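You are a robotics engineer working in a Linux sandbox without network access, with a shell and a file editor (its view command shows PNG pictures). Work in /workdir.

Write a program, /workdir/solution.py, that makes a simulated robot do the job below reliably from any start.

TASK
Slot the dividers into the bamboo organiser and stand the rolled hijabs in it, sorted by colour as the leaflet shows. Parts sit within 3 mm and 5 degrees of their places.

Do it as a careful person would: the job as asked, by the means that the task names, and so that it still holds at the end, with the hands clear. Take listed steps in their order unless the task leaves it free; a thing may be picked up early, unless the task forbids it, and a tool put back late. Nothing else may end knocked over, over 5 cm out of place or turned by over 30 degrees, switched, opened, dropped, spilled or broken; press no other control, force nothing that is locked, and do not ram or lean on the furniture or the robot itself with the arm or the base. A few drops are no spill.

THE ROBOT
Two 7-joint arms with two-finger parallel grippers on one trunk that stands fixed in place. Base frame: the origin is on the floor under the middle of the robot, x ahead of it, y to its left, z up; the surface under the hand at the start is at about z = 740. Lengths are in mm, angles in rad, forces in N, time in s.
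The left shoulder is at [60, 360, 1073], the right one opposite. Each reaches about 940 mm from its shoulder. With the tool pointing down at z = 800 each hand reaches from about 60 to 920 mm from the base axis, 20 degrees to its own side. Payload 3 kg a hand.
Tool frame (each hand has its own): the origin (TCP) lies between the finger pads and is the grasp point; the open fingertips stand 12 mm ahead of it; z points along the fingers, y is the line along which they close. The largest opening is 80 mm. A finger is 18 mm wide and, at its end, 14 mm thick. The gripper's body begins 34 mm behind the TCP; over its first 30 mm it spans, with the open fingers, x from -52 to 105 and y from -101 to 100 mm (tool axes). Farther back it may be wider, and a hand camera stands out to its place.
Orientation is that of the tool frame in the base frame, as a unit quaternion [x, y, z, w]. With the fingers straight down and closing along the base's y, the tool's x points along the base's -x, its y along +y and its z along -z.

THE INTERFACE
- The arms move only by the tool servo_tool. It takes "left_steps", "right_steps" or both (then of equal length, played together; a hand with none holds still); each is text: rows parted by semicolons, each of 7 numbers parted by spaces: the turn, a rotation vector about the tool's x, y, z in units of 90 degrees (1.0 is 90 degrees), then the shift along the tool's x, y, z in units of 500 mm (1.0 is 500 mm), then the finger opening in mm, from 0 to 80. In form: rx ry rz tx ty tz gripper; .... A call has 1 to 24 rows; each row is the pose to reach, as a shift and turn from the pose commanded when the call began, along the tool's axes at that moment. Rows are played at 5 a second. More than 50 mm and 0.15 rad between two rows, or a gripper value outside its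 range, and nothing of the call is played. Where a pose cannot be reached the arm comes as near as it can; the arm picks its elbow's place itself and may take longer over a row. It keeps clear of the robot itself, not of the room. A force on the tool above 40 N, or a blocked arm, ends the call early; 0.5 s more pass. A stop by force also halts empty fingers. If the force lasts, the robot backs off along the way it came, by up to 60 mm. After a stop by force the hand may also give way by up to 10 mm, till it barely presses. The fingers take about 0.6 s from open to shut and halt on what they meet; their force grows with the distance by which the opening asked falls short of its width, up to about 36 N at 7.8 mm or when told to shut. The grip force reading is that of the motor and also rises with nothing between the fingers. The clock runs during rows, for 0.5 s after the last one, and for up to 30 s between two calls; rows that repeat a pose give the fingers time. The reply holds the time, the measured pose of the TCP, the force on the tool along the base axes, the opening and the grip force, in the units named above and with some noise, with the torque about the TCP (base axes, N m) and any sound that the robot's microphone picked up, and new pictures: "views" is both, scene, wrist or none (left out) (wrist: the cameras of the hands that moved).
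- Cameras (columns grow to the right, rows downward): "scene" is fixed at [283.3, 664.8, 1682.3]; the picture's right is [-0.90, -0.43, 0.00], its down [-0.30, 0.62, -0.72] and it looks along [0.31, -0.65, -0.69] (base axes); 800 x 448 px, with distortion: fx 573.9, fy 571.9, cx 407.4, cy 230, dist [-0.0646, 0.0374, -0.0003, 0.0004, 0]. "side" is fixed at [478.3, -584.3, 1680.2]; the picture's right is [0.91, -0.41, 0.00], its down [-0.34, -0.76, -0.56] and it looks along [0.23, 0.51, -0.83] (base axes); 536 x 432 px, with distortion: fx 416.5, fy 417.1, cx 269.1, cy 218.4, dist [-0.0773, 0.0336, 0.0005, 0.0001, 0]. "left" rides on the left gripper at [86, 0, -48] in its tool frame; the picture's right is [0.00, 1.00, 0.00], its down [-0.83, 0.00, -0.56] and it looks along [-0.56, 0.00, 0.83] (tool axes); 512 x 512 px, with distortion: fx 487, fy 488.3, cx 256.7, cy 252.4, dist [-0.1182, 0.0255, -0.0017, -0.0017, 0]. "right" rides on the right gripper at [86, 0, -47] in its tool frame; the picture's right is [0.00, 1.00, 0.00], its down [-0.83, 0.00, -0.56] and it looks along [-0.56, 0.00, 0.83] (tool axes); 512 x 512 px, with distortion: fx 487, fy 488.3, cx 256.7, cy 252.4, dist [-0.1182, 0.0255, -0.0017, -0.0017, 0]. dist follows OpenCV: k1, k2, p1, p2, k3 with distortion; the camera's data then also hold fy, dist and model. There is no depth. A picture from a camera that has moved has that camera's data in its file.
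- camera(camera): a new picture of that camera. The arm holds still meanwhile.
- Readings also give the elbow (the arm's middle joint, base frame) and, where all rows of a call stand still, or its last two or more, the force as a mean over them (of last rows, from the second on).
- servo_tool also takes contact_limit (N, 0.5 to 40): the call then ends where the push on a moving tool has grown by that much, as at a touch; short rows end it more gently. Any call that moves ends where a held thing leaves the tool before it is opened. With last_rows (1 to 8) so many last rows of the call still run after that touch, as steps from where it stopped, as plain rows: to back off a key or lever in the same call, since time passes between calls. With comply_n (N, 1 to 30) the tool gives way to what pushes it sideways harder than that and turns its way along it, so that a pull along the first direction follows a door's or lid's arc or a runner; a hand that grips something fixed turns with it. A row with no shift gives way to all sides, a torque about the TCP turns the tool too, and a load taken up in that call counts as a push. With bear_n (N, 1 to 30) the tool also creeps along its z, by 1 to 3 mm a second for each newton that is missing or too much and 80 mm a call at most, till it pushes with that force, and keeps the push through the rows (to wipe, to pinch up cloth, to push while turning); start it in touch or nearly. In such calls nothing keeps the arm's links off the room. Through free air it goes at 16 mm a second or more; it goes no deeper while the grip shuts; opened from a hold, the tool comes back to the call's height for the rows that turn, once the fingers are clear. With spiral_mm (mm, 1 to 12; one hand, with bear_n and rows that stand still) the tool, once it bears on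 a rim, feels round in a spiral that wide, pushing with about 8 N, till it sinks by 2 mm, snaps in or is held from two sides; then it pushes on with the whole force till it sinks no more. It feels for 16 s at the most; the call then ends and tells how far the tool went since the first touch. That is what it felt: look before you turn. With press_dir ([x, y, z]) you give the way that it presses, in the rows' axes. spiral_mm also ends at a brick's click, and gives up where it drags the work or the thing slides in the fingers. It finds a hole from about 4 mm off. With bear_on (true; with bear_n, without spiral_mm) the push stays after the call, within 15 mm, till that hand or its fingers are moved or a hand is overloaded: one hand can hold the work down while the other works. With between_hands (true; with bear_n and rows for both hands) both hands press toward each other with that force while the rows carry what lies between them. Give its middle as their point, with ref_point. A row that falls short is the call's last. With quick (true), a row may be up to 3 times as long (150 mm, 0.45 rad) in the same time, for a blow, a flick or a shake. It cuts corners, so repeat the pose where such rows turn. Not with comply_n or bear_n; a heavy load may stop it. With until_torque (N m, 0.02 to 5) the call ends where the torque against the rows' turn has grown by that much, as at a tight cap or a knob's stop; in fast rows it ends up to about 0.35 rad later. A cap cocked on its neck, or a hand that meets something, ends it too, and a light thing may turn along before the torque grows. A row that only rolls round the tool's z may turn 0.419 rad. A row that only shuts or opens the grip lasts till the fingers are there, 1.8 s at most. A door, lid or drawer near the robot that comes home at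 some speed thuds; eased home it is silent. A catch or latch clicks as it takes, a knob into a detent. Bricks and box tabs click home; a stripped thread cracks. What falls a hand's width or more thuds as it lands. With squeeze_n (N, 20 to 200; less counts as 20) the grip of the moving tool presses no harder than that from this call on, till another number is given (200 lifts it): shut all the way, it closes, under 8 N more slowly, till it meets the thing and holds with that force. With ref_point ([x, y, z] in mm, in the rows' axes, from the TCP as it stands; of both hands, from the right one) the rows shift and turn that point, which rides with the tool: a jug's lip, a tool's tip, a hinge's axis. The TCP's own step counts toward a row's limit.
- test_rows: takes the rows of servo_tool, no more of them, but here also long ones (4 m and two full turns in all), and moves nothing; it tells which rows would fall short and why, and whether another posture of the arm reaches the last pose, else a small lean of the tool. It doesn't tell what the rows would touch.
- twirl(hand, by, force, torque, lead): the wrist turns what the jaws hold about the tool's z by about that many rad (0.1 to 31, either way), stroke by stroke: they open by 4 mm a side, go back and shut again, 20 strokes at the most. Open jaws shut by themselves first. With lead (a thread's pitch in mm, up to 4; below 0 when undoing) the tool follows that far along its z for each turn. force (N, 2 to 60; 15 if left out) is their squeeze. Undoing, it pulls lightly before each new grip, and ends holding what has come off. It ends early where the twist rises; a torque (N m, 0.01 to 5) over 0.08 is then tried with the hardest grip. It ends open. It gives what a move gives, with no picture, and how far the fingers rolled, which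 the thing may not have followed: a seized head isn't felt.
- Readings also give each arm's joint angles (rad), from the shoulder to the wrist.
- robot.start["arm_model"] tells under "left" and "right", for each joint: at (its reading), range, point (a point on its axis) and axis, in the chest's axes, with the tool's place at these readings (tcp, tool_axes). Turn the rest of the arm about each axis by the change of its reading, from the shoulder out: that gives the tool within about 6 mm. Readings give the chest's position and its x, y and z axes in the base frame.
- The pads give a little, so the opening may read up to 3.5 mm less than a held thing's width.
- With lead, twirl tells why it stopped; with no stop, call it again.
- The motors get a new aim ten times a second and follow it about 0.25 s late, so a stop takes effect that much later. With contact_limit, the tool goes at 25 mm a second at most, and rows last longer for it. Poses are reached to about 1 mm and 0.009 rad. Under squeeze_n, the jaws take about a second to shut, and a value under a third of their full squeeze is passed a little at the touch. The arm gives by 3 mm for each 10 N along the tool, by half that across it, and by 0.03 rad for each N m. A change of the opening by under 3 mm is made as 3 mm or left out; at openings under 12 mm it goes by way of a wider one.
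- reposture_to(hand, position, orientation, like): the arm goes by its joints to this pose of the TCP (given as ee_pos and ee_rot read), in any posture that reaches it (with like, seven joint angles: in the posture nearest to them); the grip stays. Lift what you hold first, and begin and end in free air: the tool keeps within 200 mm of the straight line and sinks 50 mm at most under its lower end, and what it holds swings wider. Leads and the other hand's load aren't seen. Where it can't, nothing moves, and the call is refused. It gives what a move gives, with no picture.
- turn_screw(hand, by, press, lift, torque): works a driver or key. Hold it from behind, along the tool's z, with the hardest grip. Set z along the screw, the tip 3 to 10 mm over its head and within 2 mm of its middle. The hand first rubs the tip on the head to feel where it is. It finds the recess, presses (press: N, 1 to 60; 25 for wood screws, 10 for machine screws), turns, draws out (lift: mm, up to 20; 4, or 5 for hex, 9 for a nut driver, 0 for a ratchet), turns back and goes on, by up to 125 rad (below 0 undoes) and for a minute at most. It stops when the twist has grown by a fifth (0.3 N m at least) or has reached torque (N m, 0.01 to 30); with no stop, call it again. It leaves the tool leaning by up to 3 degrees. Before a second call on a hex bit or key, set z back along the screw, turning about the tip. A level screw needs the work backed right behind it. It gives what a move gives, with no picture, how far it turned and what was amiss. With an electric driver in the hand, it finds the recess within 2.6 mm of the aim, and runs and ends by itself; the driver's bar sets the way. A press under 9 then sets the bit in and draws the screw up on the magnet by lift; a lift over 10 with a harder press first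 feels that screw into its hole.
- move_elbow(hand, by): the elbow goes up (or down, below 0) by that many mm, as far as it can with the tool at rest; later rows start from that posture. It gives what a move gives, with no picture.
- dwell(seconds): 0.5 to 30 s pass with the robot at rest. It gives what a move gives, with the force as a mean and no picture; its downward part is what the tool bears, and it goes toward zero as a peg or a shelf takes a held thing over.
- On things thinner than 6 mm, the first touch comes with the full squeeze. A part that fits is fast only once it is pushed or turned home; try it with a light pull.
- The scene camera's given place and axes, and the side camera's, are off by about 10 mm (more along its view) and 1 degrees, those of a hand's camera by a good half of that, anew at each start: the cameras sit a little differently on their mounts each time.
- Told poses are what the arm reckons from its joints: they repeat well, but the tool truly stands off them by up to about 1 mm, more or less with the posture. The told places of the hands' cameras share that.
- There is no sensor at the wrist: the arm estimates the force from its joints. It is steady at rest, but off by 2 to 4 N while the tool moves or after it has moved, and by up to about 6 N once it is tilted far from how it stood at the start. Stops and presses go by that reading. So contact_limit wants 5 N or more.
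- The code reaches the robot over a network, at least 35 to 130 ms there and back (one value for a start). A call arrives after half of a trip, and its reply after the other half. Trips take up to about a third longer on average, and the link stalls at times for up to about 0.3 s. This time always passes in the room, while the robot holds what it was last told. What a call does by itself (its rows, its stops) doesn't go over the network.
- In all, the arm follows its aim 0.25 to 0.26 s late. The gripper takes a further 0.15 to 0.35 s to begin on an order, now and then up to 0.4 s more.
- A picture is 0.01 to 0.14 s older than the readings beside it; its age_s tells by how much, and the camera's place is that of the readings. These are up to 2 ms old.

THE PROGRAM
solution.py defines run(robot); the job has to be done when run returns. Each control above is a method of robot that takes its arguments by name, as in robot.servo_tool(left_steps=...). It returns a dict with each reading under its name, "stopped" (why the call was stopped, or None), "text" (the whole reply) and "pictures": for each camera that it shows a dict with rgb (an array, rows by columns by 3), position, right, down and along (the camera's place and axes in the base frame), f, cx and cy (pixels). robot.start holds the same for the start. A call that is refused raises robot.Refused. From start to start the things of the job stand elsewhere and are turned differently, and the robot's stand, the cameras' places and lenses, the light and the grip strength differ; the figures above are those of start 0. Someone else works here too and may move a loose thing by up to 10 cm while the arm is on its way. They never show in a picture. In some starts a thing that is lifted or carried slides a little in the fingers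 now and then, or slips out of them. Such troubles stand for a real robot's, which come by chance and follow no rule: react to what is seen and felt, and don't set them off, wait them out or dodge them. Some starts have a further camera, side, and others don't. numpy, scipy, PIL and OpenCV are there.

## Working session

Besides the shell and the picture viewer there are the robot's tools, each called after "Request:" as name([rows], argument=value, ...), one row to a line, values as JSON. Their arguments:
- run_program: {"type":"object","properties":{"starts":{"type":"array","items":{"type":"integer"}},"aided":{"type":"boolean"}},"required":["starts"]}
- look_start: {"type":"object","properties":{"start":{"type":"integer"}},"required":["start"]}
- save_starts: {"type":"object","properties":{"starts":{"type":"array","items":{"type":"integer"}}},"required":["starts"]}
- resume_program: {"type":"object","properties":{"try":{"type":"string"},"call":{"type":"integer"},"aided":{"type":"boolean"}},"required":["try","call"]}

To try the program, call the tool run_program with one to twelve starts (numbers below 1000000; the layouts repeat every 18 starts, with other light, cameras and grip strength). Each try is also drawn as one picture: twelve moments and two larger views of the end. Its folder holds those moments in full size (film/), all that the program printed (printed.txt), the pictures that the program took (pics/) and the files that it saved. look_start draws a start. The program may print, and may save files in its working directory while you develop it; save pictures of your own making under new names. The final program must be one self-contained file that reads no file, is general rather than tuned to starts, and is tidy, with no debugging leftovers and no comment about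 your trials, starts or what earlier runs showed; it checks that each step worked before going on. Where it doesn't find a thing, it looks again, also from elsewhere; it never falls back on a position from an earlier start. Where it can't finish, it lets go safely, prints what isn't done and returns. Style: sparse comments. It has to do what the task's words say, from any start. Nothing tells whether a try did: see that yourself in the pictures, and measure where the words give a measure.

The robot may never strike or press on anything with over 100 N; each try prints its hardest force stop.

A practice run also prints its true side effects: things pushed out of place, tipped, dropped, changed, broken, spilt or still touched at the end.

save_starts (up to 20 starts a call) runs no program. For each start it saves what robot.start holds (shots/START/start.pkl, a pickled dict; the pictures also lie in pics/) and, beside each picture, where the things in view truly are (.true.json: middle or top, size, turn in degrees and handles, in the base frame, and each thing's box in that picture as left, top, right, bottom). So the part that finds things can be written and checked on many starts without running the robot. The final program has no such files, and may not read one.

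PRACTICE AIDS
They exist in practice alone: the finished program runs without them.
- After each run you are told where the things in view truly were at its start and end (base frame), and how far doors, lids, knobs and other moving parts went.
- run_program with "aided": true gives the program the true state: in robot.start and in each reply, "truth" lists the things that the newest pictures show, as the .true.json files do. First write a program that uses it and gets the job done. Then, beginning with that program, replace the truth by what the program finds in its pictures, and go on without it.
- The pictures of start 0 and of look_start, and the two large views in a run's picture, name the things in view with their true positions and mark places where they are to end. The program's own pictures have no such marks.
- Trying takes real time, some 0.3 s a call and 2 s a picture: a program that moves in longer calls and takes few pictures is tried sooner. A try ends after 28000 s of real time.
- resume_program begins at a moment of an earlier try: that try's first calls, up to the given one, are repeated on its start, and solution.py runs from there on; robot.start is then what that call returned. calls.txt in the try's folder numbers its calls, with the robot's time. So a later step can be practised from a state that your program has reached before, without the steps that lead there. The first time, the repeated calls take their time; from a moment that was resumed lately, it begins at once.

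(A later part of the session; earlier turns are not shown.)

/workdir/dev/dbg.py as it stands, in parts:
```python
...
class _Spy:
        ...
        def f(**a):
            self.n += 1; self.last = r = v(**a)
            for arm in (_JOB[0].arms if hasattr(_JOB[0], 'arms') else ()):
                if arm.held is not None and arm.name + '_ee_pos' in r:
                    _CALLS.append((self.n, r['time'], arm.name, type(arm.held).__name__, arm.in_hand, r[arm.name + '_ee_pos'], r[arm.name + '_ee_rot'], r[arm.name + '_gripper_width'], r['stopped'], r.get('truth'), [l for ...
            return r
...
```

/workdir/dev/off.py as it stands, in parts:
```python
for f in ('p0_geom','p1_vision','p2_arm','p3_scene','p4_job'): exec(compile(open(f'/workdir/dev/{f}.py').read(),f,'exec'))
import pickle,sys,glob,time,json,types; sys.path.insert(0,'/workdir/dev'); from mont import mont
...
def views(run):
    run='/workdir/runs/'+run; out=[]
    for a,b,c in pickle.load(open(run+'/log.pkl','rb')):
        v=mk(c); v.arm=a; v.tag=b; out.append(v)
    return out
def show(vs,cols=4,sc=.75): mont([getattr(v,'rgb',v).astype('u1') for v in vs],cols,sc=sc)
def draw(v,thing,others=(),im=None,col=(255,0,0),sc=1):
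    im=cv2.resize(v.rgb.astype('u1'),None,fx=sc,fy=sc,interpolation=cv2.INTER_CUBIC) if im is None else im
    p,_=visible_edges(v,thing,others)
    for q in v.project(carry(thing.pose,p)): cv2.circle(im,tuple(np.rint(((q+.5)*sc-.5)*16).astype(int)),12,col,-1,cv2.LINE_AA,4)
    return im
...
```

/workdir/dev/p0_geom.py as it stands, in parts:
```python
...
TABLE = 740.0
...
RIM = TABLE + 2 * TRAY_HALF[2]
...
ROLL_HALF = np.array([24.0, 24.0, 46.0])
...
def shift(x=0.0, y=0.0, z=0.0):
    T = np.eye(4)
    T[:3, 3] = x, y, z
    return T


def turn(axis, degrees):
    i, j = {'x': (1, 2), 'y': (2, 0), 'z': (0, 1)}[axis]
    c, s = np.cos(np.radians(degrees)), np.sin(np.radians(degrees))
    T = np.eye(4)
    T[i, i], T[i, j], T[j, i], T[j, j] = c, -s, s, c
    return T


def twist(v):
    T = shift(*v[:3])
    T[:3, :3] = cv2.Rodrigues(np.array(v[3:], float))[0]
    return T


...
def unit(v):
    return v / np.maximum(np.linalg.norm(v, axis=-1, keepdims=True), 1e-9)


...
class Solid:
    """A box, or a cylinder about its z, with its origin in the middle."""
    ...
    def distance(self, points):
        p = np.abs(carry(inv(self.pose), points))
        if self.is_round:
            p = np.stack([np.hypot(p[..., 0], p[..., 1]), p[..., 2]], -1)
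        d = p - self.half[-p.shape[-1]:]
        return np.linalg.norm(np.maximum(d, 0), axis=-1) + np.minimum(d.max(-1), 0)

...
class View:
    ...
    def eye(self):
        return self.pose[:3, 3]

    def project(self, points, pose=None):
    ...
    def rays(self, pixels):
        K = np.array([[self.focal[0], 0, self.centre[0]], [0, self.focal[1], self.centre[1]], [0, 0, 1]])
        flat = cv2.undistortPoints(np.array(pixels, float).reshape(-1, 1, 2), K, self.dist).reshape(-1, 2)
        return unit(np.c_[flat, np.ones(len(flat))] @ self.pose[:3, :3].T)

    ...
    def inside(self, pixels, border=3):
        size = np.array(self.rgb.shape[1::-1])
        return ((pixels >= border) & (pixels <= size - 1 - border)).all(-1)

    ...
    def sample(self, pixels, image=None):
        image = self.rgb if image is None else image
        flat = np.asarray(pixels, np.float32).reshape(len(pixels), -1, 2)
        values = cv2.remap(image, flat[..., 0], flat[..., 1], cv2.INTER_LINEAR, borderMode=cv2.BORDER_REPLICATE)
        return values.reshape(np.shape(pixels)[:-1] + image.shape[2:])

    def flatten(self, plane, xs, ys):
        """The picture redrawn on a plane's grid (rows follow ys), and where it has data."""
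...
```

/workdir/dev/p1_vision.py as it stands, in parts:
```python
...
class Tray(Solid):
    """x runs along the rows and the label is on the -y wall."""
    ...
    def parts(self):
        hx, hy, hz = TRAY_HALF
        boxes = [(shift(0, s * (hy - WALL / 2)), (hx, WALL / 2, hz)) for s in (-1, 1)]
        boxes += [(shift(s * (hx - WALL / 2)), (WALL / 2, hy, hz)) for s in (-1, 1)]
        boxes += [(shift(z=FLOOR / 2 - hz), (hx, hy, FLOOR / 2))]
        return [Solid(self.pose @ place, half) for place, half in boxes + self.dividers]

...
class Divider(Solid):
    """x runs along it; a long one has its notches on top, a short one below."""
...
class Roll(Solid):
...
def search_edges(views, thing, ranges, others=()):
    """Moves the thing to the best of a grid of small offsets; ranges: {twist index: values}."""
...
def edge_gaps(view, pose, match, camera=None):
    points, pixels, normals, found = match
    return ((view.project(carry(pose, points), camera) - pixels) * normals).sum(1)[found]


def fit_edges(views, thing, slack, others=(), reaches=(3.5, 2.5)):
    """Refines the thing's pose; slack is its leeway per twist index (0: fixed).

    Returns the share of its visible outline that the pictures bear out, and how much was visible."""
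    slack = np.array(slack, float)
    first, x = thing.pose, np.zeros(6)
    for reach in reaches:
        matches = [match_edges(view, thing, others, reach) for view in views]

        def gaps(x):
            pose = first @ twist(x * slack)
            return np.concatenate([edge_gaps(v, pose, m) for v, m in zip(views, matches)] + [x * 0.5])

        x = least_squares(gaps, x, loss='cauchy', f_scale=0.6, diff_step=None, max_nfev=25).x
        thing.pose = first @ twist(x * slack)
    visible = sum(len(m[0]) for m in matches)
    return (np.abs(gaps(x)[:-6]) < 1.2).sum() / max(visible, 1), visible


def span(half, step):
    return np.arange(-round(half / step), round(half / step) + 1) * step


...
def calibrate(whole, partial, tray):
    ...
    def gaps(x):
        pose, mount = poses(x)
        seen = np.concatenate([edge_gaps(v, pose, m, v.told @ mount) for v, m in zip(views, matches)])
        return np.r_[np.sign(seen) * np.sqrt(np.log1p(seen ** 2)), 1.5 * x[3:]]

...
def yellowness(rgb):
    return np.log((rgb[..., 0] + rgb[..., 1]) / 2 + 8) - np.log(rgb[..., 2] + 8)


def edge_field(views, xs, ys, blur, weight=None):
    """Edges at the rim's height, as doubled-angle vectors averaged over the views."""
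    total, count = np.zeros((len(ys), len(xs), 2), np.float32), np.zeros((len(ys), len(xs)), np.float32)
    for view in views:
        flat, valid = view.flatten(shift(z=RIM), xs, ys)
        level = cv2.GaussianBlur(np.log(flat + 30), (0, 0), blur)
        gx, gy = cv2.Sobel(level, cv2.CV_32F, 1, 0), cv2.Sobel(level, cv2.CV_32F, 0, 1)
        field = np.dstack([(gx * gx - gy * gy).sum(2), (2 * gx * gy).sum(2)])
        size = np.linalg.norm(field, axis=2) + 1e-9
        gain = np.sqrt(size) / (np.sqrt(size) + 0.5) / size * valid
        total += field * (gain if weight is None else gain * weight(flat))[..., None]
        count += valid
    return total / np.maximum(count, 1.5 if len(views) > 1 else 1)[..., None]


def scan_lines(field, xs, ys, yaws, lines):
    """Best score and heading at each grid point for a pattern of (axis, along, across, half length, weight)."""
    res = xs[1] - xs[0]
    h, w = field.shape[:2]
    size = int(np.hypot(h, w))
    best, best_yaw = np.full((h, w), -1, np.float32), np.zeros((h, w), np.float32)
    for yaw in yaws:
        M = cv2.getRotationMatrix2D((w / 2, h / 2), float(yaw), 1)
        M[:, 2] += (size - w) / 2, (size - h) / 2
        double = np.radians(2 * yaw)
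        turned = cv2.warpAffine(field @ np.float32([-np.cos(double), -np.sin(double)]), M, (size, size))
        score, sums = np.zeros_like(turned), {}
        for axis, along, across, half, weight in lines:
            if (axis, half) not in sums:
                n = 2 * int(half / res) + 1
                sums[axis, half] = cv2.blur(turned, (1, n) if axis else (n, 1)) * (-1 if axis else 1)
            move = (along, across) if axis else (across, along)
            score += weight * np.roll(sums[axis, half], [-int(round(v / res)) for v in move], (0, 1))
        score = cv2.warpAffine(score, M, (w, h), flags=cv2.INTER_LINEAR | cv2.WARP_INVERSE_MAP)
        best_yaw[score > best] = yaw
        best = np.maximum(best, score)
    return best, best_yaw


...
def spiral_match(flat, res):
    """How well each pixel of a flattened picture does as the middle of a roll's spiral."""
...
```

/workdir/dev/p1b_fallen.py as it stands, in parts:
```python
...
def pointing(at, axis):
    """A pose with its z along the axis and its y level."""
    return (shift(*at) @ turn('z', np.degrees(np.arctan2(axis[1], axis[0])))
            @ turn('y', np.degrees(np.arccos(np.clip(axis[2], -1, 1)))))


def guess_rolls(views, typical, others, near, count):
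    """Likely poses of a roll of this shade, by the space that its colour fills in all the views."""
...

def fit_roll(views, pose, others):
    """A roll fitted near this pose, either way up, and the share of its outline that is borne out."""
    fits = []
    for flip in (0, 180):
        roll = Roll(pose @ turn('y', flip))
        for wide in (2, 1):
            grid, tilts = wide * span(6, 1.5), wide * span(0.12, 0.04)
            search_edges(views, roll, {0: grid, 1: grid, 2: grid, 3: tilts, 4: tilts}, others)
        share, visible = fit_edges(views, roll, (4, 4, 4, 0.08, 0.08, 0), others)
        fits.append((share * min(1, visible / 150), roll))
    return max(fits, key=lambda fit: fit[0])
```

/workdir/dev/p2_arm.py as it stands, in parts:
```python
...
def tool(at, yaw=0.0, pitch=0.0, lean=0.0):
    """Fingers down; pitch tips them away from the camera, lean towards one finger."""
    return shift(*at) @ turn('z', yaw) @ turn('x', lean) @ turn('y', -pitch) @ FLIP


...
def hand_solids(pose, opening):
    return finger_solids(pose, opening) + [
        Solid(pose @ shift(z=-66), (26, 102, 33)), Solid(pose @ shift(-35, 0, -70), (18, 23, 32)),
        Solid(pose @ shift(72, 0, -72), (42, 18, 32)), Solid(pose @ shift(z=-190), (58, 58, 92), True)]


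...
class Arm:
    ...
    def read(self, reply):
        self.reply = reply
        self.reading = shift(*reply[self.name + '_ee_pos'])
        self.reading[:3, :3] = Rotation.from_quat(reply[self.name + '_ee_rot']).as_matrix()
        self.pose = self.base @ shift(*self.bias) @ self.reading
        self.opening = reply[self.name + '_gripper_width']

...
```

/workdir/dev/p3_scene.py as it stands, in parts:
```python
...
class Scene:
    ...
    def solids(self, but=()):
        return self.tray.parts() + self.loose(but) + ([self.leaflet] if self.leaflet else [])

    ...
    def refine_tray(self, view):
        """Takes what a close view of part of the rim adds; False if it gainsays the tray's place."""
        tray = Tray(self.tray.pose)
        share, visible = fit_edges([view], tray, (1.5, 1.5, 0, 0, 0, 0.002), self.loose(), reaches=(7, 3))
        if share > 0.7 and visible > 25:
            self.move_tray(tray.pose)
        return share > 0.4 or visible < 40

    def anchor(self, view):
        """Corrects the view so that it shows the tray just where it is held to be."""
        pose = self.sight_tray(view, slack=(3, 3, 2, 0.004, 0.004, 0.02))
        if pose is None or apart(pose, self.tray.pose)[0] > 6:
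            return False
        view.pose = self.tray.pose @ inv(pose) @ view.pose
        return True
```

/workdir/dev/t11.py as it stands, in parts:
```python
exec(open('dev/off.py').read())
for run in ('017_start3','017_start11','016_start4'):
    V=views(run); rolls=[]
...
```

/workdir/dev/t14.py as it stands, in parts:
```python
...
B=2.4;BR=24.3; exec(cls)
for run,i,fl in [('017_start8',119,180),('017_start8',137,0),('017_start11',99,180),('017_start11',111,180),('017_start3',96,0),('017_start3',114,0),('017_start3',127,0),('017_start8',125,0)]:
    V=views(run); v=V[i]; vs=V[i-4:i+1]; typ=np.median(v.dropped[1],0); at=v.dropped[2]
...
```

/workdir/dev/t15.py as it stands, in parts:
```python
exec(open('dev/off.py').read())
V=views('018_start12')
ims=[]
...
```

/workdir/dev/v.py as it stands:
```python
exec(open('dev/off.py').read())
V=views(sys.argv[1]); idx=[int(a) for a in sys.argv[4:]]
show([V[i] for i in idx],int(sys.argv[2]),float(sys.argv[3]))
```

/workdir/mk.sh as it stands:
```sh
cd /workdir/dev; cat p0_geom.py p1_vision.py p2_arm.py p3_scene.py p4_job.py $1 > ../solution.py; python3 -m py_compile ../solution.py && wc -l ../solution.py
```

View /workdir/pics/a.png

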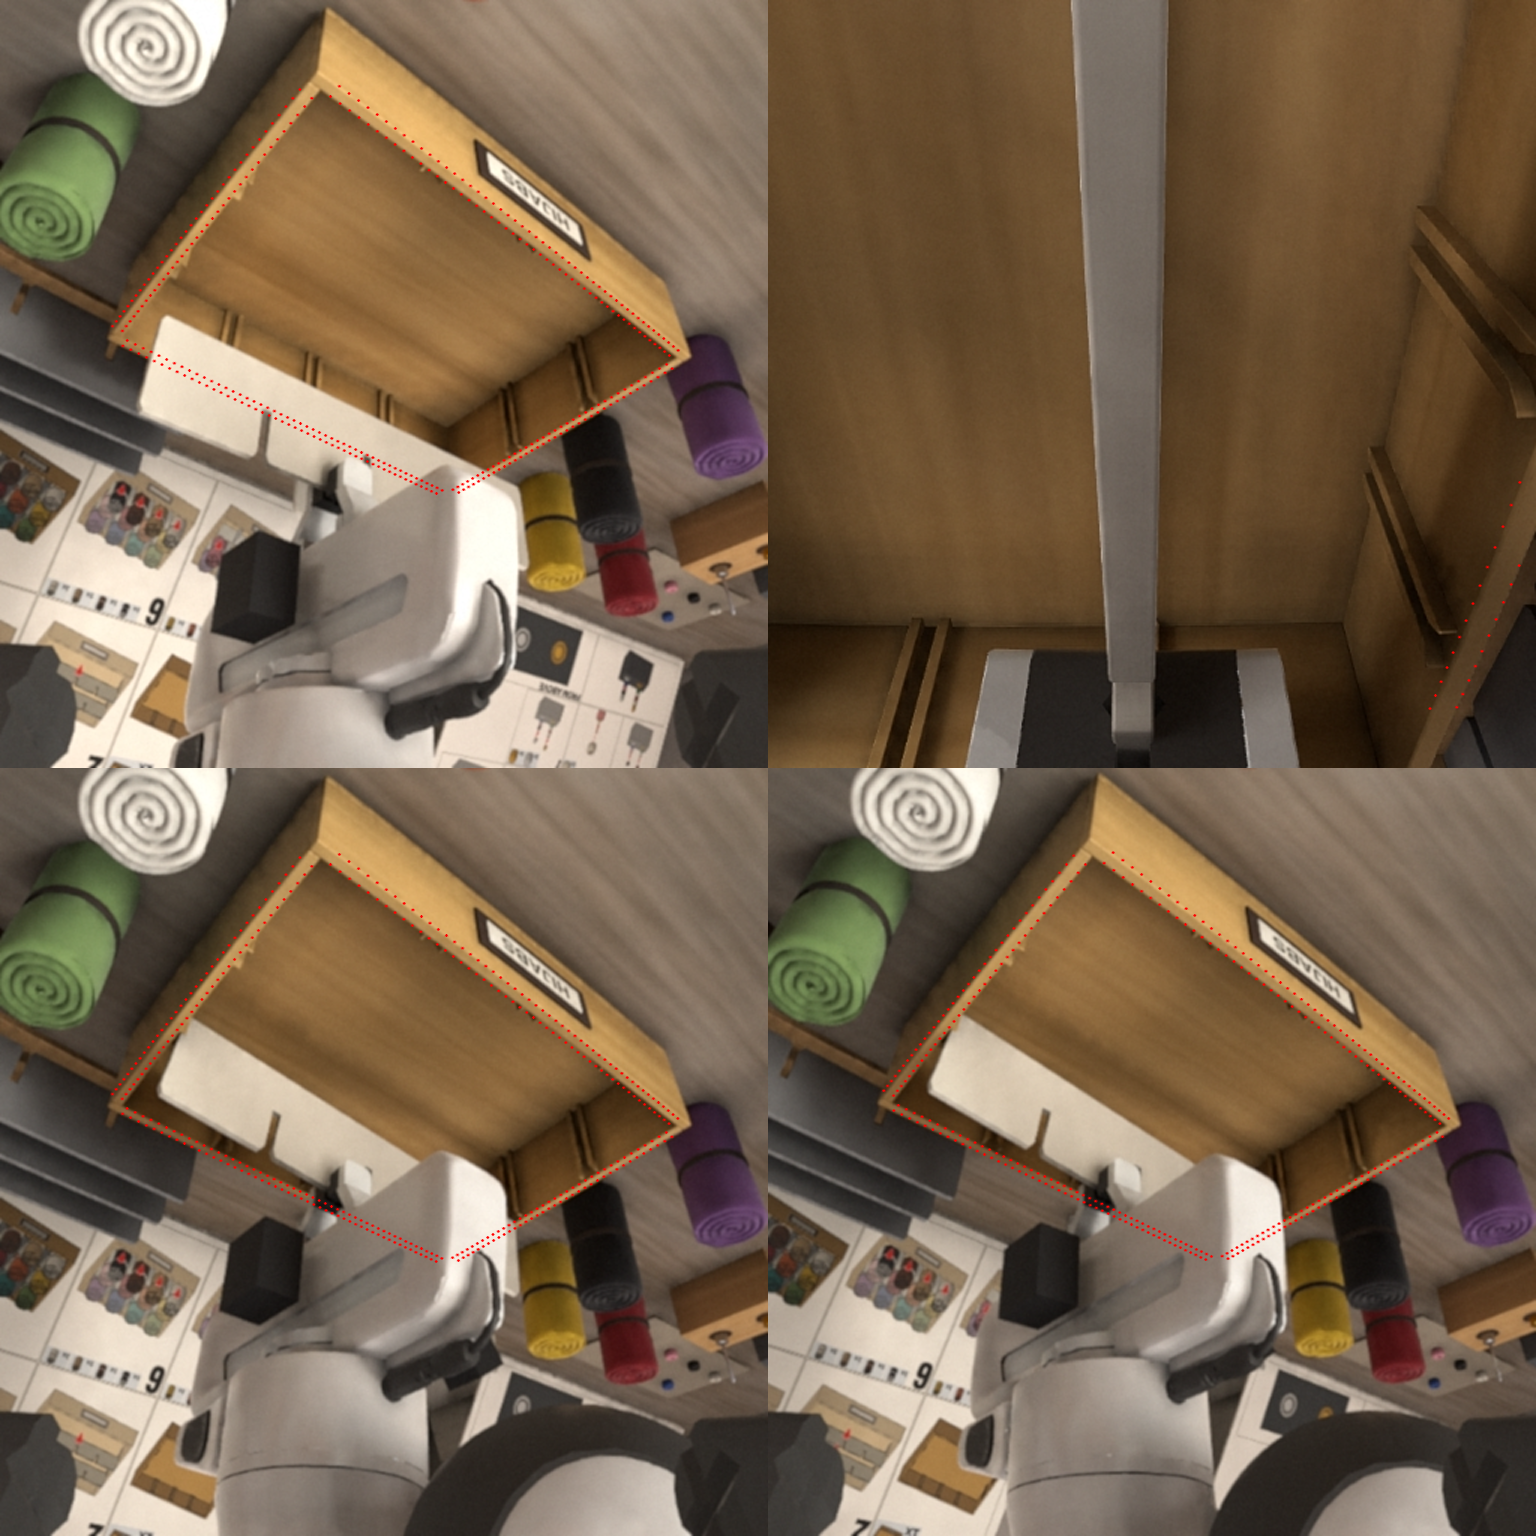

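```bash
cd /workdir && cat > dev/t9.py <<'E'
exec(open('dev/off.py').read())
ims=[]
for run in ('018_start1','018_start5','018_start9'):
    V=views(run)
    for i,v in enumerate(V):
        if hasattr(v,'dropped'):
            T=[]
            for w in V[i-4:i+1]:
                for t in (w.truth or []):
                    e=(t['name'][0],t['centre'],t['yaw'],t['tilt'])
                    if 'divider' in t['name'] and (t['tilt']>2 or t['centre'][2]!=775) and e not in T: T.append(e)
            print(run,i,v.dropped[0],v.dropped[2],T)
            ims.append(V[i-3])
show(ims,5,.58)
E
python3 dev/t9.py; grep -h 'FORCED\|NOTE' runs/018_start[159]/dbg.txt
```

```text
018_start1 25 True [747.02  69.83 883.95] []
018_start1 34 False [646.82 -29.12 884.65] [('s', [649.0, -31.0, 774.0], -115.0, 0)]
018_start1 42 True [770.69  85.34 839.95] [('s', [649.0, -31.0, 774.0], -115.0, 0)]
018_start1 50 False [664.84 -76.9  883.95] [('s', [619.0, -17.0, 747.0], -115.0, 90), ('s', [625.0, -70.0, 780.0], -91.0, 90)]
018_start1 58 False [ 804.07 -159.99  840.31] [('s', [619.0, -17.0, 747.0], -115.0, 90), ('s', [625.0, -70.0, 780.0], -91.0, 90), ('s', [784.0, -160.0, 760.0], -90.0, 90)]
018_start5 35 False [765.11 -78.04 883.52] [('l', [683.0, 26.0, 774.0], -90.0, 0), ('s', [778.0, -111.0, 781.0], -90.0, 31)]
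018_start5 43 True [836.65 149.51 839.39] [('l', [683.0, 26.0, 774.0], -90.0, 0), ('l', [816.0, 149.0, 760.0], -85.0, 90), ('s', [778.0, -111.0, 781.0], -90.0, 31)]
018_start5 51 False [714.76 -27.09 884.01] [('l', [683.0, 26.0, 774.0], -90.0, 0), ('l', [816.0, 149.0, 760.0], -85.0, 90), ('s', [777.0, -111.0, 781.0], -90.0, 30), ('s', [702.0, -15.0, 794.0], -105.0, 55)]
018_start5 59 False [656.64 -42.26 883.82] [('l', [683.0, 26.0, 774.0], -90.0, 0), ('l', [816.0, 149.0, 760.0], -85.0, 90), ('s', [715.0, -27.0, 779.0], -90.0, 90), ('s', [643.0, 20.0, 787.0], -148.0, 78)]
018_start9 25 True [819.09 133.06 883.67] [('l', [788.0, 135.0, 753.0], -89.0, 112)]
018_start9 34 False [658.5   77.8  884.76] [('l', [788.0, 135.0, 753.0], -89.0, 112), ('s', [684.0, 110.0, 783.0], -163.0, 96)]
018_start9 42 True [846.61 133.52 884.48] [('l', [787.0, 135.0, 753.0], -90.0, 113), ('s', [684.0, 110.0, 783.0], -163.0, 96)]
018_start9 50 False [688.    -1.54 883.67] [('l', [787.0, 135.0, 753.0], -90.0, 113), ('s', [684.0, 111.0, 783.0], -162.0, 94), ('s', [641.0, 64.0, 768.0], -102.0, 110)]
018_start9 58 False [ 847.87 -112.19  840.5 ] [('l', [787.0, 135.0, 753.0], -90.0, 113), ('s', [684.0, 111.0, 783.0], -162.0, 94), ('s', [641.0, 64.0, 768.0], -102.0, 110), ('s', [830.0, -111.0, 760.0], -90.0, 90)]
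   FORCED DROP Divider 2 9 [772.1 104.5 912. ]
   FORCED DROP Divider 8 19 [652.6 -37.5 912. ]
   FORCED DROP Divider 0 9 [772.2 101.4 823.3]
   FORCED DROP Divider 7 19 [671.9 -82.3 912. ]
   FORCED DROP Divider 0 19 [ 799.2 -159.9  823.1]
   FORCED DROP Divider 2 19 [ 788.6 -110.9  912. ]
   FORCED DROP Divider 0 9 [832.6 165.5 822.3]
   FORCED DROP Divider 7 19 [719.5 -31.9 912. ]
   FORCED DROP Divider 16 19 [664.2 -44.5 912. ]
   FORCED DROP Divider 1 7 [819.6 149.2 867.8]
   FORCED DROP Divider 15 19 [678.6  74.5 912. ]
   FORCED DROP Divider 1 9 [842.5 149.8 867.7]
   FORCED DROP Divider 11 19 [693.8  -6.1 912. ]
   FORCED DROP Divider 0 19 [ 842.7 -112.   823.1]
```

View /workdir/pics/a.png

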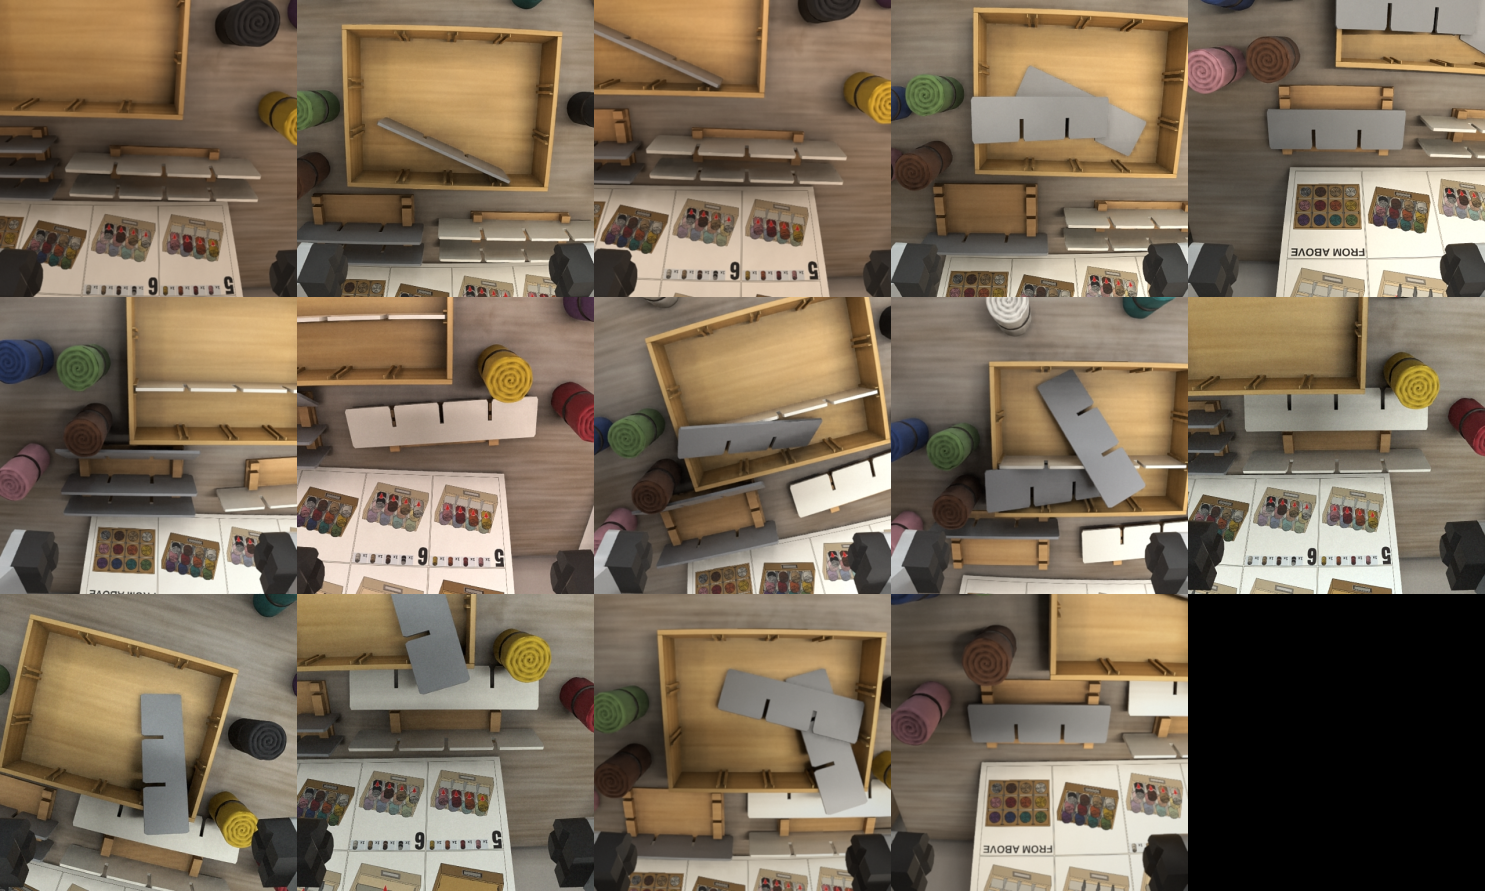

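```bash
cd /workdir && python3 - <<'E'
s=open('/workdir/dev/p1_vision.py').read()
old=s[s.index("        def gaps(x):\n            pose = first @ twist(x * slack)"):s.index("def span(")]
new='''        def gaps(x):
            return np.concatenate([edge_gaps(v, first @ twist(x * slack), m) for v, m in zip(views, matches)])

        x = least_squares(lambda x: np.r_[tempered(gaps(x) / 0.6), x], x, max_nfev=25).x
        thing.pose = first @ twist(x * slack)
    visible = sum(len(m[0]) for m in matches)
    return (np.abs(gaps(x)) < 1.2).sum() / max(visible, 1), visible


'''
s=s.replace(old,new).replace('''def fit_edges(views''','''def tempered(gaps):
    """Residuals whose squares give little weight to outliers."""
    return np.sign(gaps) * np.sqrt(np.log1p(gaps ** 2))


def fit_edges(views''').replace("np.r_[np.sign(seen) * np.sqrt(np.log1p(seen ** 2)), 1.5 * x[3:]]","np.r_[tempered(seen), 1.5 * x[3:]]")
open('/workdir/dev/p1_vision.py','w').write(s)
E
cat > dev/t16.py <<'E'
exec(open('dev/off.py').read())
R=[]
for run in ('016_start0','016_start4','016_start7','016_start10','017_start3','017_start8','017_start11','018_start12'):
    V=views(run)
    for i in range(len(V)-1):
        own,v=V[i],V[i+1]
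        if own.tag=='spot' and v.tag=='spot' and own.held and own.held[0]=='Divider' and own.arm!=v.arm and not v.held and own.tool[2,3]>880:
            sc=Scene(); sc.tray=Tray(*v.tray); sc.rolls=[Roll(p) for p,c in v.rolls]
            v.blockers+=hand_solids(own.tool,4); sc.refine_tray(own); sc.anchor(v)
            ih=own.held[2].copy(); ih[1,3]=0
            # square it up in the tool's plane
            y=np.array([0,np.sign(ih[1,1]),0]); z=unit(ih[:3,2]*[1,0,1]); ih[:3,:3]=np.c_[np.cross(y,z),y,z]
            T=[t for t in (own.truth+v.truth) if 'divider' in t['name'] and t['centre'][2]>830]; tt=[t for t in v.truth if 'organ' in t['name']][0]
            if not T: continue
            true=np.array(T[0]['centre'])-(np.array(tt['centre'])+sc.tray.pose[:3,1])+sc.tray.at
            out=[]
            for slack in ((5,0,5,0,.06,0),(5,1,5,0,.06,0)):
                d=Divider(own.tool@ih,own.held[1][0]>100); others=sc.solids()
                for wide in (3,1): search_edges([v],d,{0:wide*span(4,.5),2:wide*span(5,.5),4:wide*span(.07,.005)},others)
                sh,n=fit_edges([v],d,slack,others); out+=[sh,*(d.pose[:3,:3].T@(d.at-true))]
            R.append(out); 
            if '12' in run or max(np.abs(out[1:3]))>1.3: print(run,i,d.is_long,n,np.array(out))
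R=np.array(R); print(len(R),R.mean(0),R.std(0))
E
python3 dev/t16.py
```

```text
016_start7 23 True 161 [ 0.93  0.83 -1.45  1.4   0.94  0.72 -0.25  0.59]
016_start10 30 True 126 [ 0.88 -1.73 -1.11  0.26  0.95 -2.06  0.04  1.42]
016_start10 32 True 126 [ 0.9  -1.32 -0.47  0.2   0.97 -1.73  0.83  1.46]
017_start3 48 False 110 [ 0.93 -1.48 -0.01 -0.22  0.94 -1.47  0.2  -0.07]
017_start8 67 False 36 [ 0.78 -3.3  -0.38  3.53  0.78 -3.31 -0.39  3.55]
017_start8 71 False 34 [ 0.88 -2.61  0.14  1.25  0.88 -2.51  0.34  1.01]
018_start12 21 True 96 [ 0.88 -0.37  0.36  0.15  0.88 -1.15  2.16  1.87]
018_start12 23 True 93 [ 0.83  1.64  0.24 -0.67  0.89  0.9   1.86  0.85]
018_start12 28 True 97 [ 0.79  0.67  0.43 -0.83  0.85 -0.    1.92  0.61]
018_start12 30 True 97 [ 0.84  0.7   0.06 -0.59  0.86  0.17  1.2   0.51]
018_start12 35 True 98 [ 0.82  1.15  0.82 -0.82  0.85  0.63  1.96  0.29]
018_start12 40 True 101 [ 0.83  0.13  0.39 -0.73  0.87 -0.59  1.88  0.68]
018_start12 42 True 101 [ 0.86  0.67  0.44 -0.62  0.87 -0.03  1.92  0.78]
018_start12 47 True 102 [ 0.86 -0.41 -0.43  0.2   0.88 -1.12  1.06  1.61]
018_start12 49 True 101 [ 0.85 -0.9  -0.48  0.13  0.89 -1.59  1.06  1.63]
018_start12 54 True 104 [ 0.82  0.62 -0.55 -0.64  0.85  0.01  0.73  0.55]
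018_start12 56 True 103 [ 0.87  0.91  0.12 -0.46  0.89  0.3   1.39  0.73]
56 [ 0.91 -0.17 -0.02  0.23  0.93 -0.35  0.63  0.79] [0.06 0.9  0.57 0.73 0.05 0.9  0.76 0.61]
```

```bash
cd /workdir && python3 dev/v.py 017_start8 4 0.7 67 68 72 74; grep -v settle runs/017_start8/dbg.txt | sed -n '/#66 /,/#82 /p' | cut -c1-150
```

```text
  #66 look right call 190 fetch_divider [ 0.4  1.1 -0.3  1.   0.2  0.9  1.7]
   hover right 0.88 48 -62.0 -12
  #67 look right call 198 spot [ 0.4  0.5  0.4  1.9 -0.3  0.8 -0.6]
  #68 look left call 199 spot [ 0.6 -0.6 -0.   2.8  0.1  0.6 -0.2]
   hold 0.78 36
   off [-0.9 -0.3  5.4 -0.2 -1.1 -0.1]
  #69 look right call 201 spot [ 0.4  0.5  0.4  2.  -0.3  0.7 -0.6]
  #70 look left call 202 spot [ 0.6 -0.6 -0.   2.8  0.1  0.6 -0.2]
   hold 0.92 39
   off [ 2.4  0.3 -2.7 -0.3  2.   0.4]
  #71 look right call 204 spot [ 0.3  0.5  0.5  1.9 -0.4  0.8 -0.5]
  #72 look left call 205 spot [ 0.6 -0.6 -0.   2.8  0.1  0.6 -0.2]
   hold 0.88 34
   off [-2.1  0.1 -0.8  0.2  0.2 -0.1]
  #73 look right call 209 spot [ 0.3  0.6  0.5  1.9 -0.4  0.7 -0.5]
  #74 look left call 210 spot [ 0.6 -0.6 -0.   2.8  0.1  0.6 -0.2]
   hold 0.93 28
   entry (np.float64(0.406127142425377), np.float64(0.1397845659752124))
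  #75 look right call 214 spot [ 0.3  0.5  0.5  1.9 -0.3  0.8 -0.5]
  #76 look left call 215 spot [ 0.6 -0.6 -0.   2.8  0.1  0.6 -0.2]
   seated 1.0 [ 0.  -0.6  0.2 -0.   0.2  0.1]
  #77 look right call 218 fetch_roll [ 0.1  0.5  0.3  1.9 -0.2  0.8 -0.1]
  #78 look right call 224 set_down [ 0.2  0.6  0.3  1.7 -0.2  0.9 -0.1]
  #79 look right call 232 view [0.3 0.6 0.3 1.3 0.1 1.6 0.6]
   placed green 0.6194104992856653
   ERR green right -0.65 0.61 -0.84 0.0 -1.15 0.31 0.7 0.71 0.71 -0.7
  #80 look left call 235 fetch_roll [ 0.4  0.3 -0.1  2.2  0.1  0.6 -0.5]
  #81 look left call 241 set_down [ 0.6  0.5  0.   1.8 -0.   0.9 -0.2]
  #82 look left call 251 view [ 0.6  0.4 -0.1  1.5  0.2  1.6  0.5]
```

View /workdir/pics/a.png

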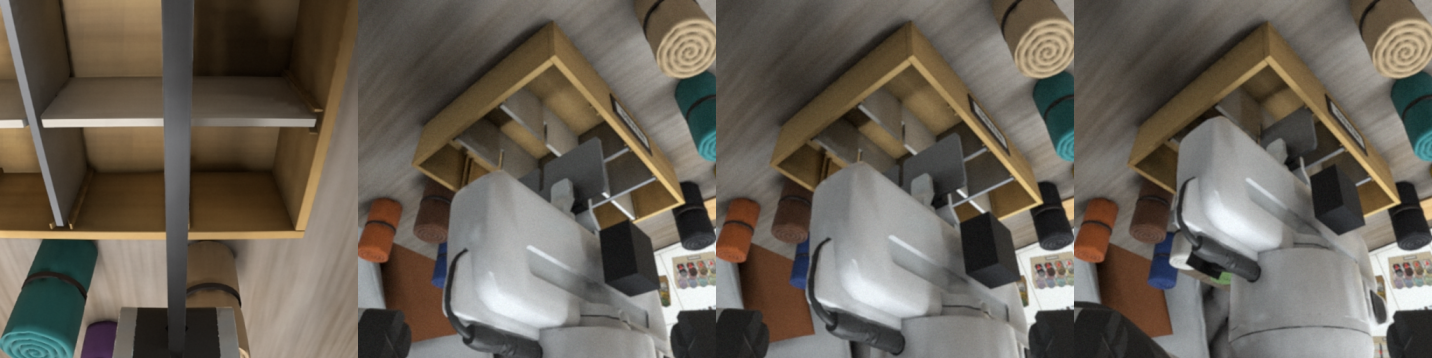

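```bash
cd /workdir && python3 - <<'E'
s=open('/workdir/dev/p1_vision.py').read()
old=s[s.index("def edge_field("):s.index("def scan_lines(")]
new='''def edge_vectors(rgb, blur):
    """A picture's edges as doubled-angle vectors, which near length 1 where they are strong."""
    level = cv2.GaussianBlur(np.log(rgb + 30), (0, 0), blur)
    gx, gy = cv2.Sobel(level, cv2.CV_32F, 1, 0), cv2.Sobel(level, cv2.CV_32F, 0, 1)
    field = np.dstack([(gx * gx - gy * gy).sum(2), (2 * gx * gy).sum(2)])
    size = np.sqrt(np.linalg.norm(field, axis=2, keepdims=True)) + 1e-6
    return field / size / (size + 0.5)


def edge_field(views, xs, ys, blur, weight=lambda flat: 1):
    """The edges at the rim's height, averaged over the views."""
    total, count = np.zeros((len(ys), len(xs), 2), np.float32), np.zeros((len(ys), len(xs)), np.float32)
    for view in views:
        flat, valid = view.flatten(shift(z=RIM), xs, ys)
        total += edge_vectors(flat, blur) * (valid * weight(flat))[..., None]
        count += valid
    return total / np.maximum(count, 1.5 if len(views) > 1 else 1)[..., None]


'''
open('/workdir/dev/p1_vision.py','w').write(s.replace(old,new))
s=open('/workdir/dev/p1b_fallen.py').read()
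s=s[:s.index('def fit_roll')]+'''def fit_roll(views, pose, others):
    """The share of the outline borne out by a roll near this pose, and that roll."""
    roll = Roll(pose)
    for wide in (2, 1):
        grid, tilts = wide * span(6, 1.5), wide * span(0.12, 0.04)
        search_edges(views, roll, {0: grid, 1: grid, 2: grid, 3: tilts, 4: tilts}, others)
    share, visible = fit_edges(views, roll, (4, 4, 4, 0.08, 0.08, 0), others)
    return share * min(1, visible / 150), roll


def top_evidence(views, roll):
    """Above 0 where the spirals show the roll's z end to be its top; the underside's winds the other way."""
    evidence = 0.0
    for view, (sign, flip) in itertools.product(views, ((1, 0), (-1, 180))):
        end = roll.pose @ turn('y', flip) @ shift(z=ROLL_HALF[2])
        flat, valid = view.flatten(end, span(28, 0.5), span(28, 0.5))
        if unit(view.eye - end[:3, 3]) @ end[:3, 2] > 0.4 and valid.all():
            top, underside = (spiral_match(picture, 0.5)[48:65, 48:65].max() for picture in (flat, flat[::-1]))
            evidence += sign * (top - underside)
    return evidence


def find_fallen_roll(views, typical, others, near):
    fits = [(filled, *fit_roll(views, pose, others))
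            for filled, pose in guess_rolls(views, typical, others, near, 4) if filled > 0.07]
    fits = [(filled + 2 * share, roll) for filled, share, roll in fits if filled + 2 * share > 1.3]
    if not fits:
        return None
    roll = max(fits, key=lambda fit: fit[0])[1]
    evidence = top_evidence(views, roll) + 0.03 * roll.pose[2, 2]
    roll.pose = pointing(roll.at, roll.pose[:3, 2] * (1 if evidence > 0 else -1))
    return roll


def edge_support(view, field, points, tangents):
    """How strong an edge runs along each point's tangent; a low constant outside the picture."""
    pixels = view.project(points)
    x, y = np.moveaxis(unit(view.project(points + tangents) - pixels), -1, 0)
    seen = view.sample(pixels, field)
    return np.where(view.inside(pixels), seen[..., 0] * (y * y - x * x) - seen[..., 1] * 2 * x * y, 0.1)


def find_lines(views, fields, others):
    """Straight edges in space that the views agree on, and that belong to nothing known."""
    detector, fans, lines = cv2.createLineSegmentDetector(), [], []
    for view in views:
        found = [detector.detect(np.clip(picture, 0, 255).astype(np.uint8))[0]
                 for picture in (16 * np.sqrt(view.rgb.mean(2)), 90 + 130 * yellowness(view.rgb))]
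        ends = np.vstack([f.reshape(-1, 2, 2) for f in found if f is not None] + [[[(0, 0), (99, 0)]]])
        fans.append(view.rays(ends[np.linalg.norm(ends[:, 0] - ends[:, 1], axis=1) > 50]).reshape(-1, 2, 3))
    for (a, fan_a), (b, fan_b) in itertools.permutations(zip(views, fans), 2):
        normal_a, normal_b = (unit(np.cross(fan[:, 0], fan[:, 1])) for fan in (fan_a, fan_b))
        depth = (normal_b @ (b.eye - a.eye))[:, None] / (np.einsum('bk,aek->abe', normal_b, fan_a) + 1e-9)
        ends = a.eye + fan_a[:, None] * depth[..., None]
        sight, middle = unit(ends.mean(2) - b.eye), unit(fan_b.sum(1))
        lines.append(ends[(np.abs(normal_a @ normal_b.T) < 0.97) & (np.abs(ends[..., 2] - TABLE - 75) < 78).all(2)
                          & ((sight * middle).sum(2) > (fan_b[:, 0] * middle).sum(1))])
    lines = np.vstack(lines)
    length = np.linalg.norm(lines[:, 1] - lines[:, 0], axis=1)
    points = lines[:, :1] + (lines[:, 1:] - lines[:, :1]) * np.linspace(0.05, 0.95, 12)[:, None]
    tangents = unit(lines[:, 1:] - lines[:, :1])
    score = np.mean([edge_support(v, f, points, tangents).mean(1) for v, f in zip(views, fields)], 0)
    known = np.min([solid.distance(points) for solid in others], 0).max(1) < 2.5
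    score *= np.sqrt(length) * (length < 265) * ~known
    chosen = []
    while len(chosen) < 40 and len(score) and score.max() > 0:
        best = score.argmax()
        chosen.append(lines[best])
        off = np.linalg.norm(np.cross(lines - lines[best, 0], tangents[best]), axis=2).max(1)
        score[(off < 3.5) & (np.linalg.norm((lines - lines[best]).mean(1), axis=1) < 130)] = 0
    return chosen


def guess_dividers(views, is_long, others):
    """Likely poses of a divider, each swung about a line in space as its long edge."""
    fields = [cv2.GaussianBlur(edge_vectors(view.rgb, 0.8), (0, 0), 1.5) for view in views]
    model = Divider(np.eye(4), is_long)
    hx, _, hz = model.half
    swings, slides = np.radians(np.arange(0, 360, 4.0)), span(hx, 2.0)
    guesses = []
    for a, b in find_lines(views, fields, others):
        x = unit(b - a)
        level = unit(np.cross(x, (0.01, 0, 1)))
        across = np.cos(swings)[:, None] * level + np.sin(swings)[:, None] * np.cross(x, level)

        def support(along, out, tangents):
            points = (a + b) / 2 + along[:, None, None] * x + out[:, None] * across[:, None, None]
            return np.mean([edge_support(v, f, points, tangents) for v, f in zip(views, fields)], 0)

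        along = span(2 * hx + 4, 2.0)
        edges = ndimage.uniform_filter1d(support(along, np.array([0, 2 * hz]), x).mean(2), int(hx), axis=1)
        ribs = support(along, np.arange(6, 2 * hz, 9), across[:, None, None])

        def at(values, offset):
            return values[:, np.searchsorted(along, slides + offset - 1)]

        score = at(edges, 0) + (at(ribs.mean(2), -hx) + at(ribs.mean(2), hx)) / 2
        notches = [np.mean([at(half.mean(2), n + side) for n in model.notches for side in (-2, 2)], 0)
                   for half in (ribs[..., :3], ribs[..., 3:])]
        score = score + 0.7 * np.array(notches)
        far, swing, slide = np.unravel_index(score.argmax(), score.shape)
        z = across[swing] * model.notched_edge * (1 if far else -1)
        pose = shift(*(a + b) / 2 + slides[slide] * x + hz * across[swing])
        pose[:3, :3] = np.c_[x, np.cross(z, x), z]
        guesses.append((score.max(), pose))
    return sorted(guesses, key=lambda guess: -guess[0])


def fit_divider(views, pose, is_long, others):
    """The share of the outline borne out by a divider near this pose, and that divider."""
    divider = Divider(pose, is_long)
    search_edges(views, divider, {1: span(4, 1), 2: span(4, 1), 3: span(0.12, 0.04),
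                                  4: span(0.03, 0.01), 5: span(0.03, 0.01)}, others)
    search_edges(views, divider, {0: span(8, 0.5)}, others)
    share, visible = fit_edges(views, divider, (3, 3, 3, 0.08, 0.03, 0.03), others)
    return share * min(1, visible / 200), divider
'''
open('/workdir/dev/p1b_fallen.py','w').write(s)
E
sed -i "s/'p1_vision','p2_arm'/'p1_vision','p1b_fallen','p2_arm'/" dev/off.py; sed -i 's/p1_vision.py p2_arm/p1_vision.py p1b_fallen.py p2_arm/' mk.sh
cat > dev/t17.py <<'E'
exec(open('dev/off.py').read())
ims=[]
for run in sys.argv[1:]:
    V=views(run)
    for i,v in enumerate(V):
        if not hasattr(v,'dropped'): continue
        vs=V[i-4:i+1]; is_long,spare,at=v.dropped
        others=Tray(*v.tray).parts()+[Roll(p) for p,c in v.rolls]+[Divider(*s) for s in spare]+[Solid(v.leaflet,(50,1000,400))]
        T={tuple(t['centre']):t for w in vs for t in w.truth if 'divider' in t['name']}
        t0=time.time(); g=guess_dividers(vs,is_long,others); t1=time.time()
        print(run,i,is_long,len(g),round(t1-t0,1)); F=[]
        for s,p in g[:6]:
            share,d=fit_divider(vs,p,is_long,others); t=min(T.values(),key=lambda t:np.linalg.norm(t['centre']-d.at))
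            F.append((share,s,np.linalg.norm(t['centre']-d.at),np.degrees(np.arccos(d.pose[2,2])),t['tilt'],d))
        print('    '+' | '.join('%.2f %.2f e%.0f t%.0f/%d'%f[:5] for f in F))
        ims.append(draw(vs[1],max(F,key=lambda f:f[0])[-1],others))
show(ims,5,.58)
E
python3 dev/t17.py 018_start1 018_start5 018_start9
```

```text
018_start1 25 True 40 5.1
    0.46 0.99 e51 t139/0 | 0.93 0.98 e1 t0/0 | 0.48 0.90 e79 t145/0 | 0.42 0.90 e136 t174/0 | 0.53 0.87 e132 t171/0 | 0.44 0.85 e21 t143/0
018_start1 34 False 40 3.8
    0.98 1.12 e1 t0/0 | 0.98 1.11 e1 t0/0 | 0.98 1.10 e1 t0/0 | 0.68 1.07 e141 t176/0 | 0.98 1.04 e1 t0/0 | 0.94 1.01 e33 t180/0
018_start1 42 True 40 5.1
    0.91 1.01 e1 t0/0 | 0.42 0.97 e83 t27/0 | 0.52 0.93 e71 t148/0 | 0.25 0.82 e54 t170/0 | 0.49 0.82 e52 t173/0 | 0.45 0.82 e54 t174/0
018_start1 50 False 40 4.0
    0.95 1.32 e1 t90/90 | 0.00 1.08 e126 t2/90 | 0.23 1.07 e129 t6/90 | 0.09 1.00 e129 t3/90 | 0.61 0.97 e125 t1/90 | 0.73 0.95 e125 t0/90
018_start1 58 False 40 3.8
    0.92 1.56 e1 t90/90 | 0.92 1.46 e1 t90/90 | 0.92 1.34 e1 t90/90 | 0.88 1.12 e1 t90/90 | 0.70 1.10 e85 t8/90 | 0.63 1.08 e77 t7/90
018_start5 35 False 40 3.6
    0.40 1.06 e78 t0/0 | 0.11 1.06 e75 t4/0 | 0.31 1.02 e73 t1/0 | 0.55 1.02 e78 t1/0 | 0.36 1.02 e39 t176/0 | 0.96 0.98 e2 t31/31
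018_start5 43 True 40 4.7
    0.92 1.53 e3 t90/90 | 0.92 1.52 e3 t90/90 | 0.92 1.50 e3 t90/90 | 0.92 1.29 e3 t90/90 | 0.84 1.23 e3 t93/90 | 0.31 1.07 e80 t176/31
018_start5 51 False 40 3.6
    0.91 1.53 e33 t89/90 | 0.90 1.44 e33 t89/90 | 0.92 1.29 e2 t55/55 | 0.90 1.24 e33 t89/90 | 0.00 1.08 e75 t1/0 | 0.87 1.08 e33 t89/90
018_start5 59 False 40 3.7
    0.94 1.30 e2 t78/78 | 0.95 1.19 e2 t78/78 | 0.00 1.10 e96 t1/78 | 0.43 1.05 e101 t3/78 | 0.71 0.98 e3 t89/90 | 0.19 0.97 e109 t3/78
018_start9 25 True 40 4.6
    0.96 1.29 e2 t111/112 | 0.96 1.18 e2 t111/112 | 0.96 1.16 e2 t111/112 | 0.96 1.07 e2 t111/112 | 0.00 1.05 e114 t179/112 | 0.60 0.99 e63 t173/112
018_start9 34 False 40 3.7
    0.96 1.48 e2 t96/96 | 0.96 1.40 e2 t96/96 | 0.96 1.14 e2 t96/96 | 0.00 1.03 e120 t3/96 | 0.72 1.01 e177 t24/0 | 0.00 1.01 e140 t1/96
018_start9 42 True 40 4.7
    0.17 1.19 e116 t23/0 | 0.87 1.15 e3 t113/113 | 0.63 0.89 e113 t22/0 | 0.68 0.86 e14 t157/0 | 0.51 0.86 e65 t160/0 | 0.42 0.86 e61 t153/0
018_start9 50 False 40 3.6
    0.18 1.10 e127 t8/110 | 0.36 1.07 e110 t7/110 | 0.54 1.05 e122 t1/110 | 0.50 1.04 e123 t3/110 | 0.67 1.00 e2 t94/94 | 0.67 1.00 e2 t94/94
018_start9 58 False 40 3.7
    0.87 1.52 e2 t90/90 | 0.87 1.48 e2 t90/90 | 0.87 1.40 e2 t90/90 | 0.18 1.31 e126 t2/110 | 0.00 1.28 e128 t0/110 | 0.30 1.27 e127 t2/110
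```

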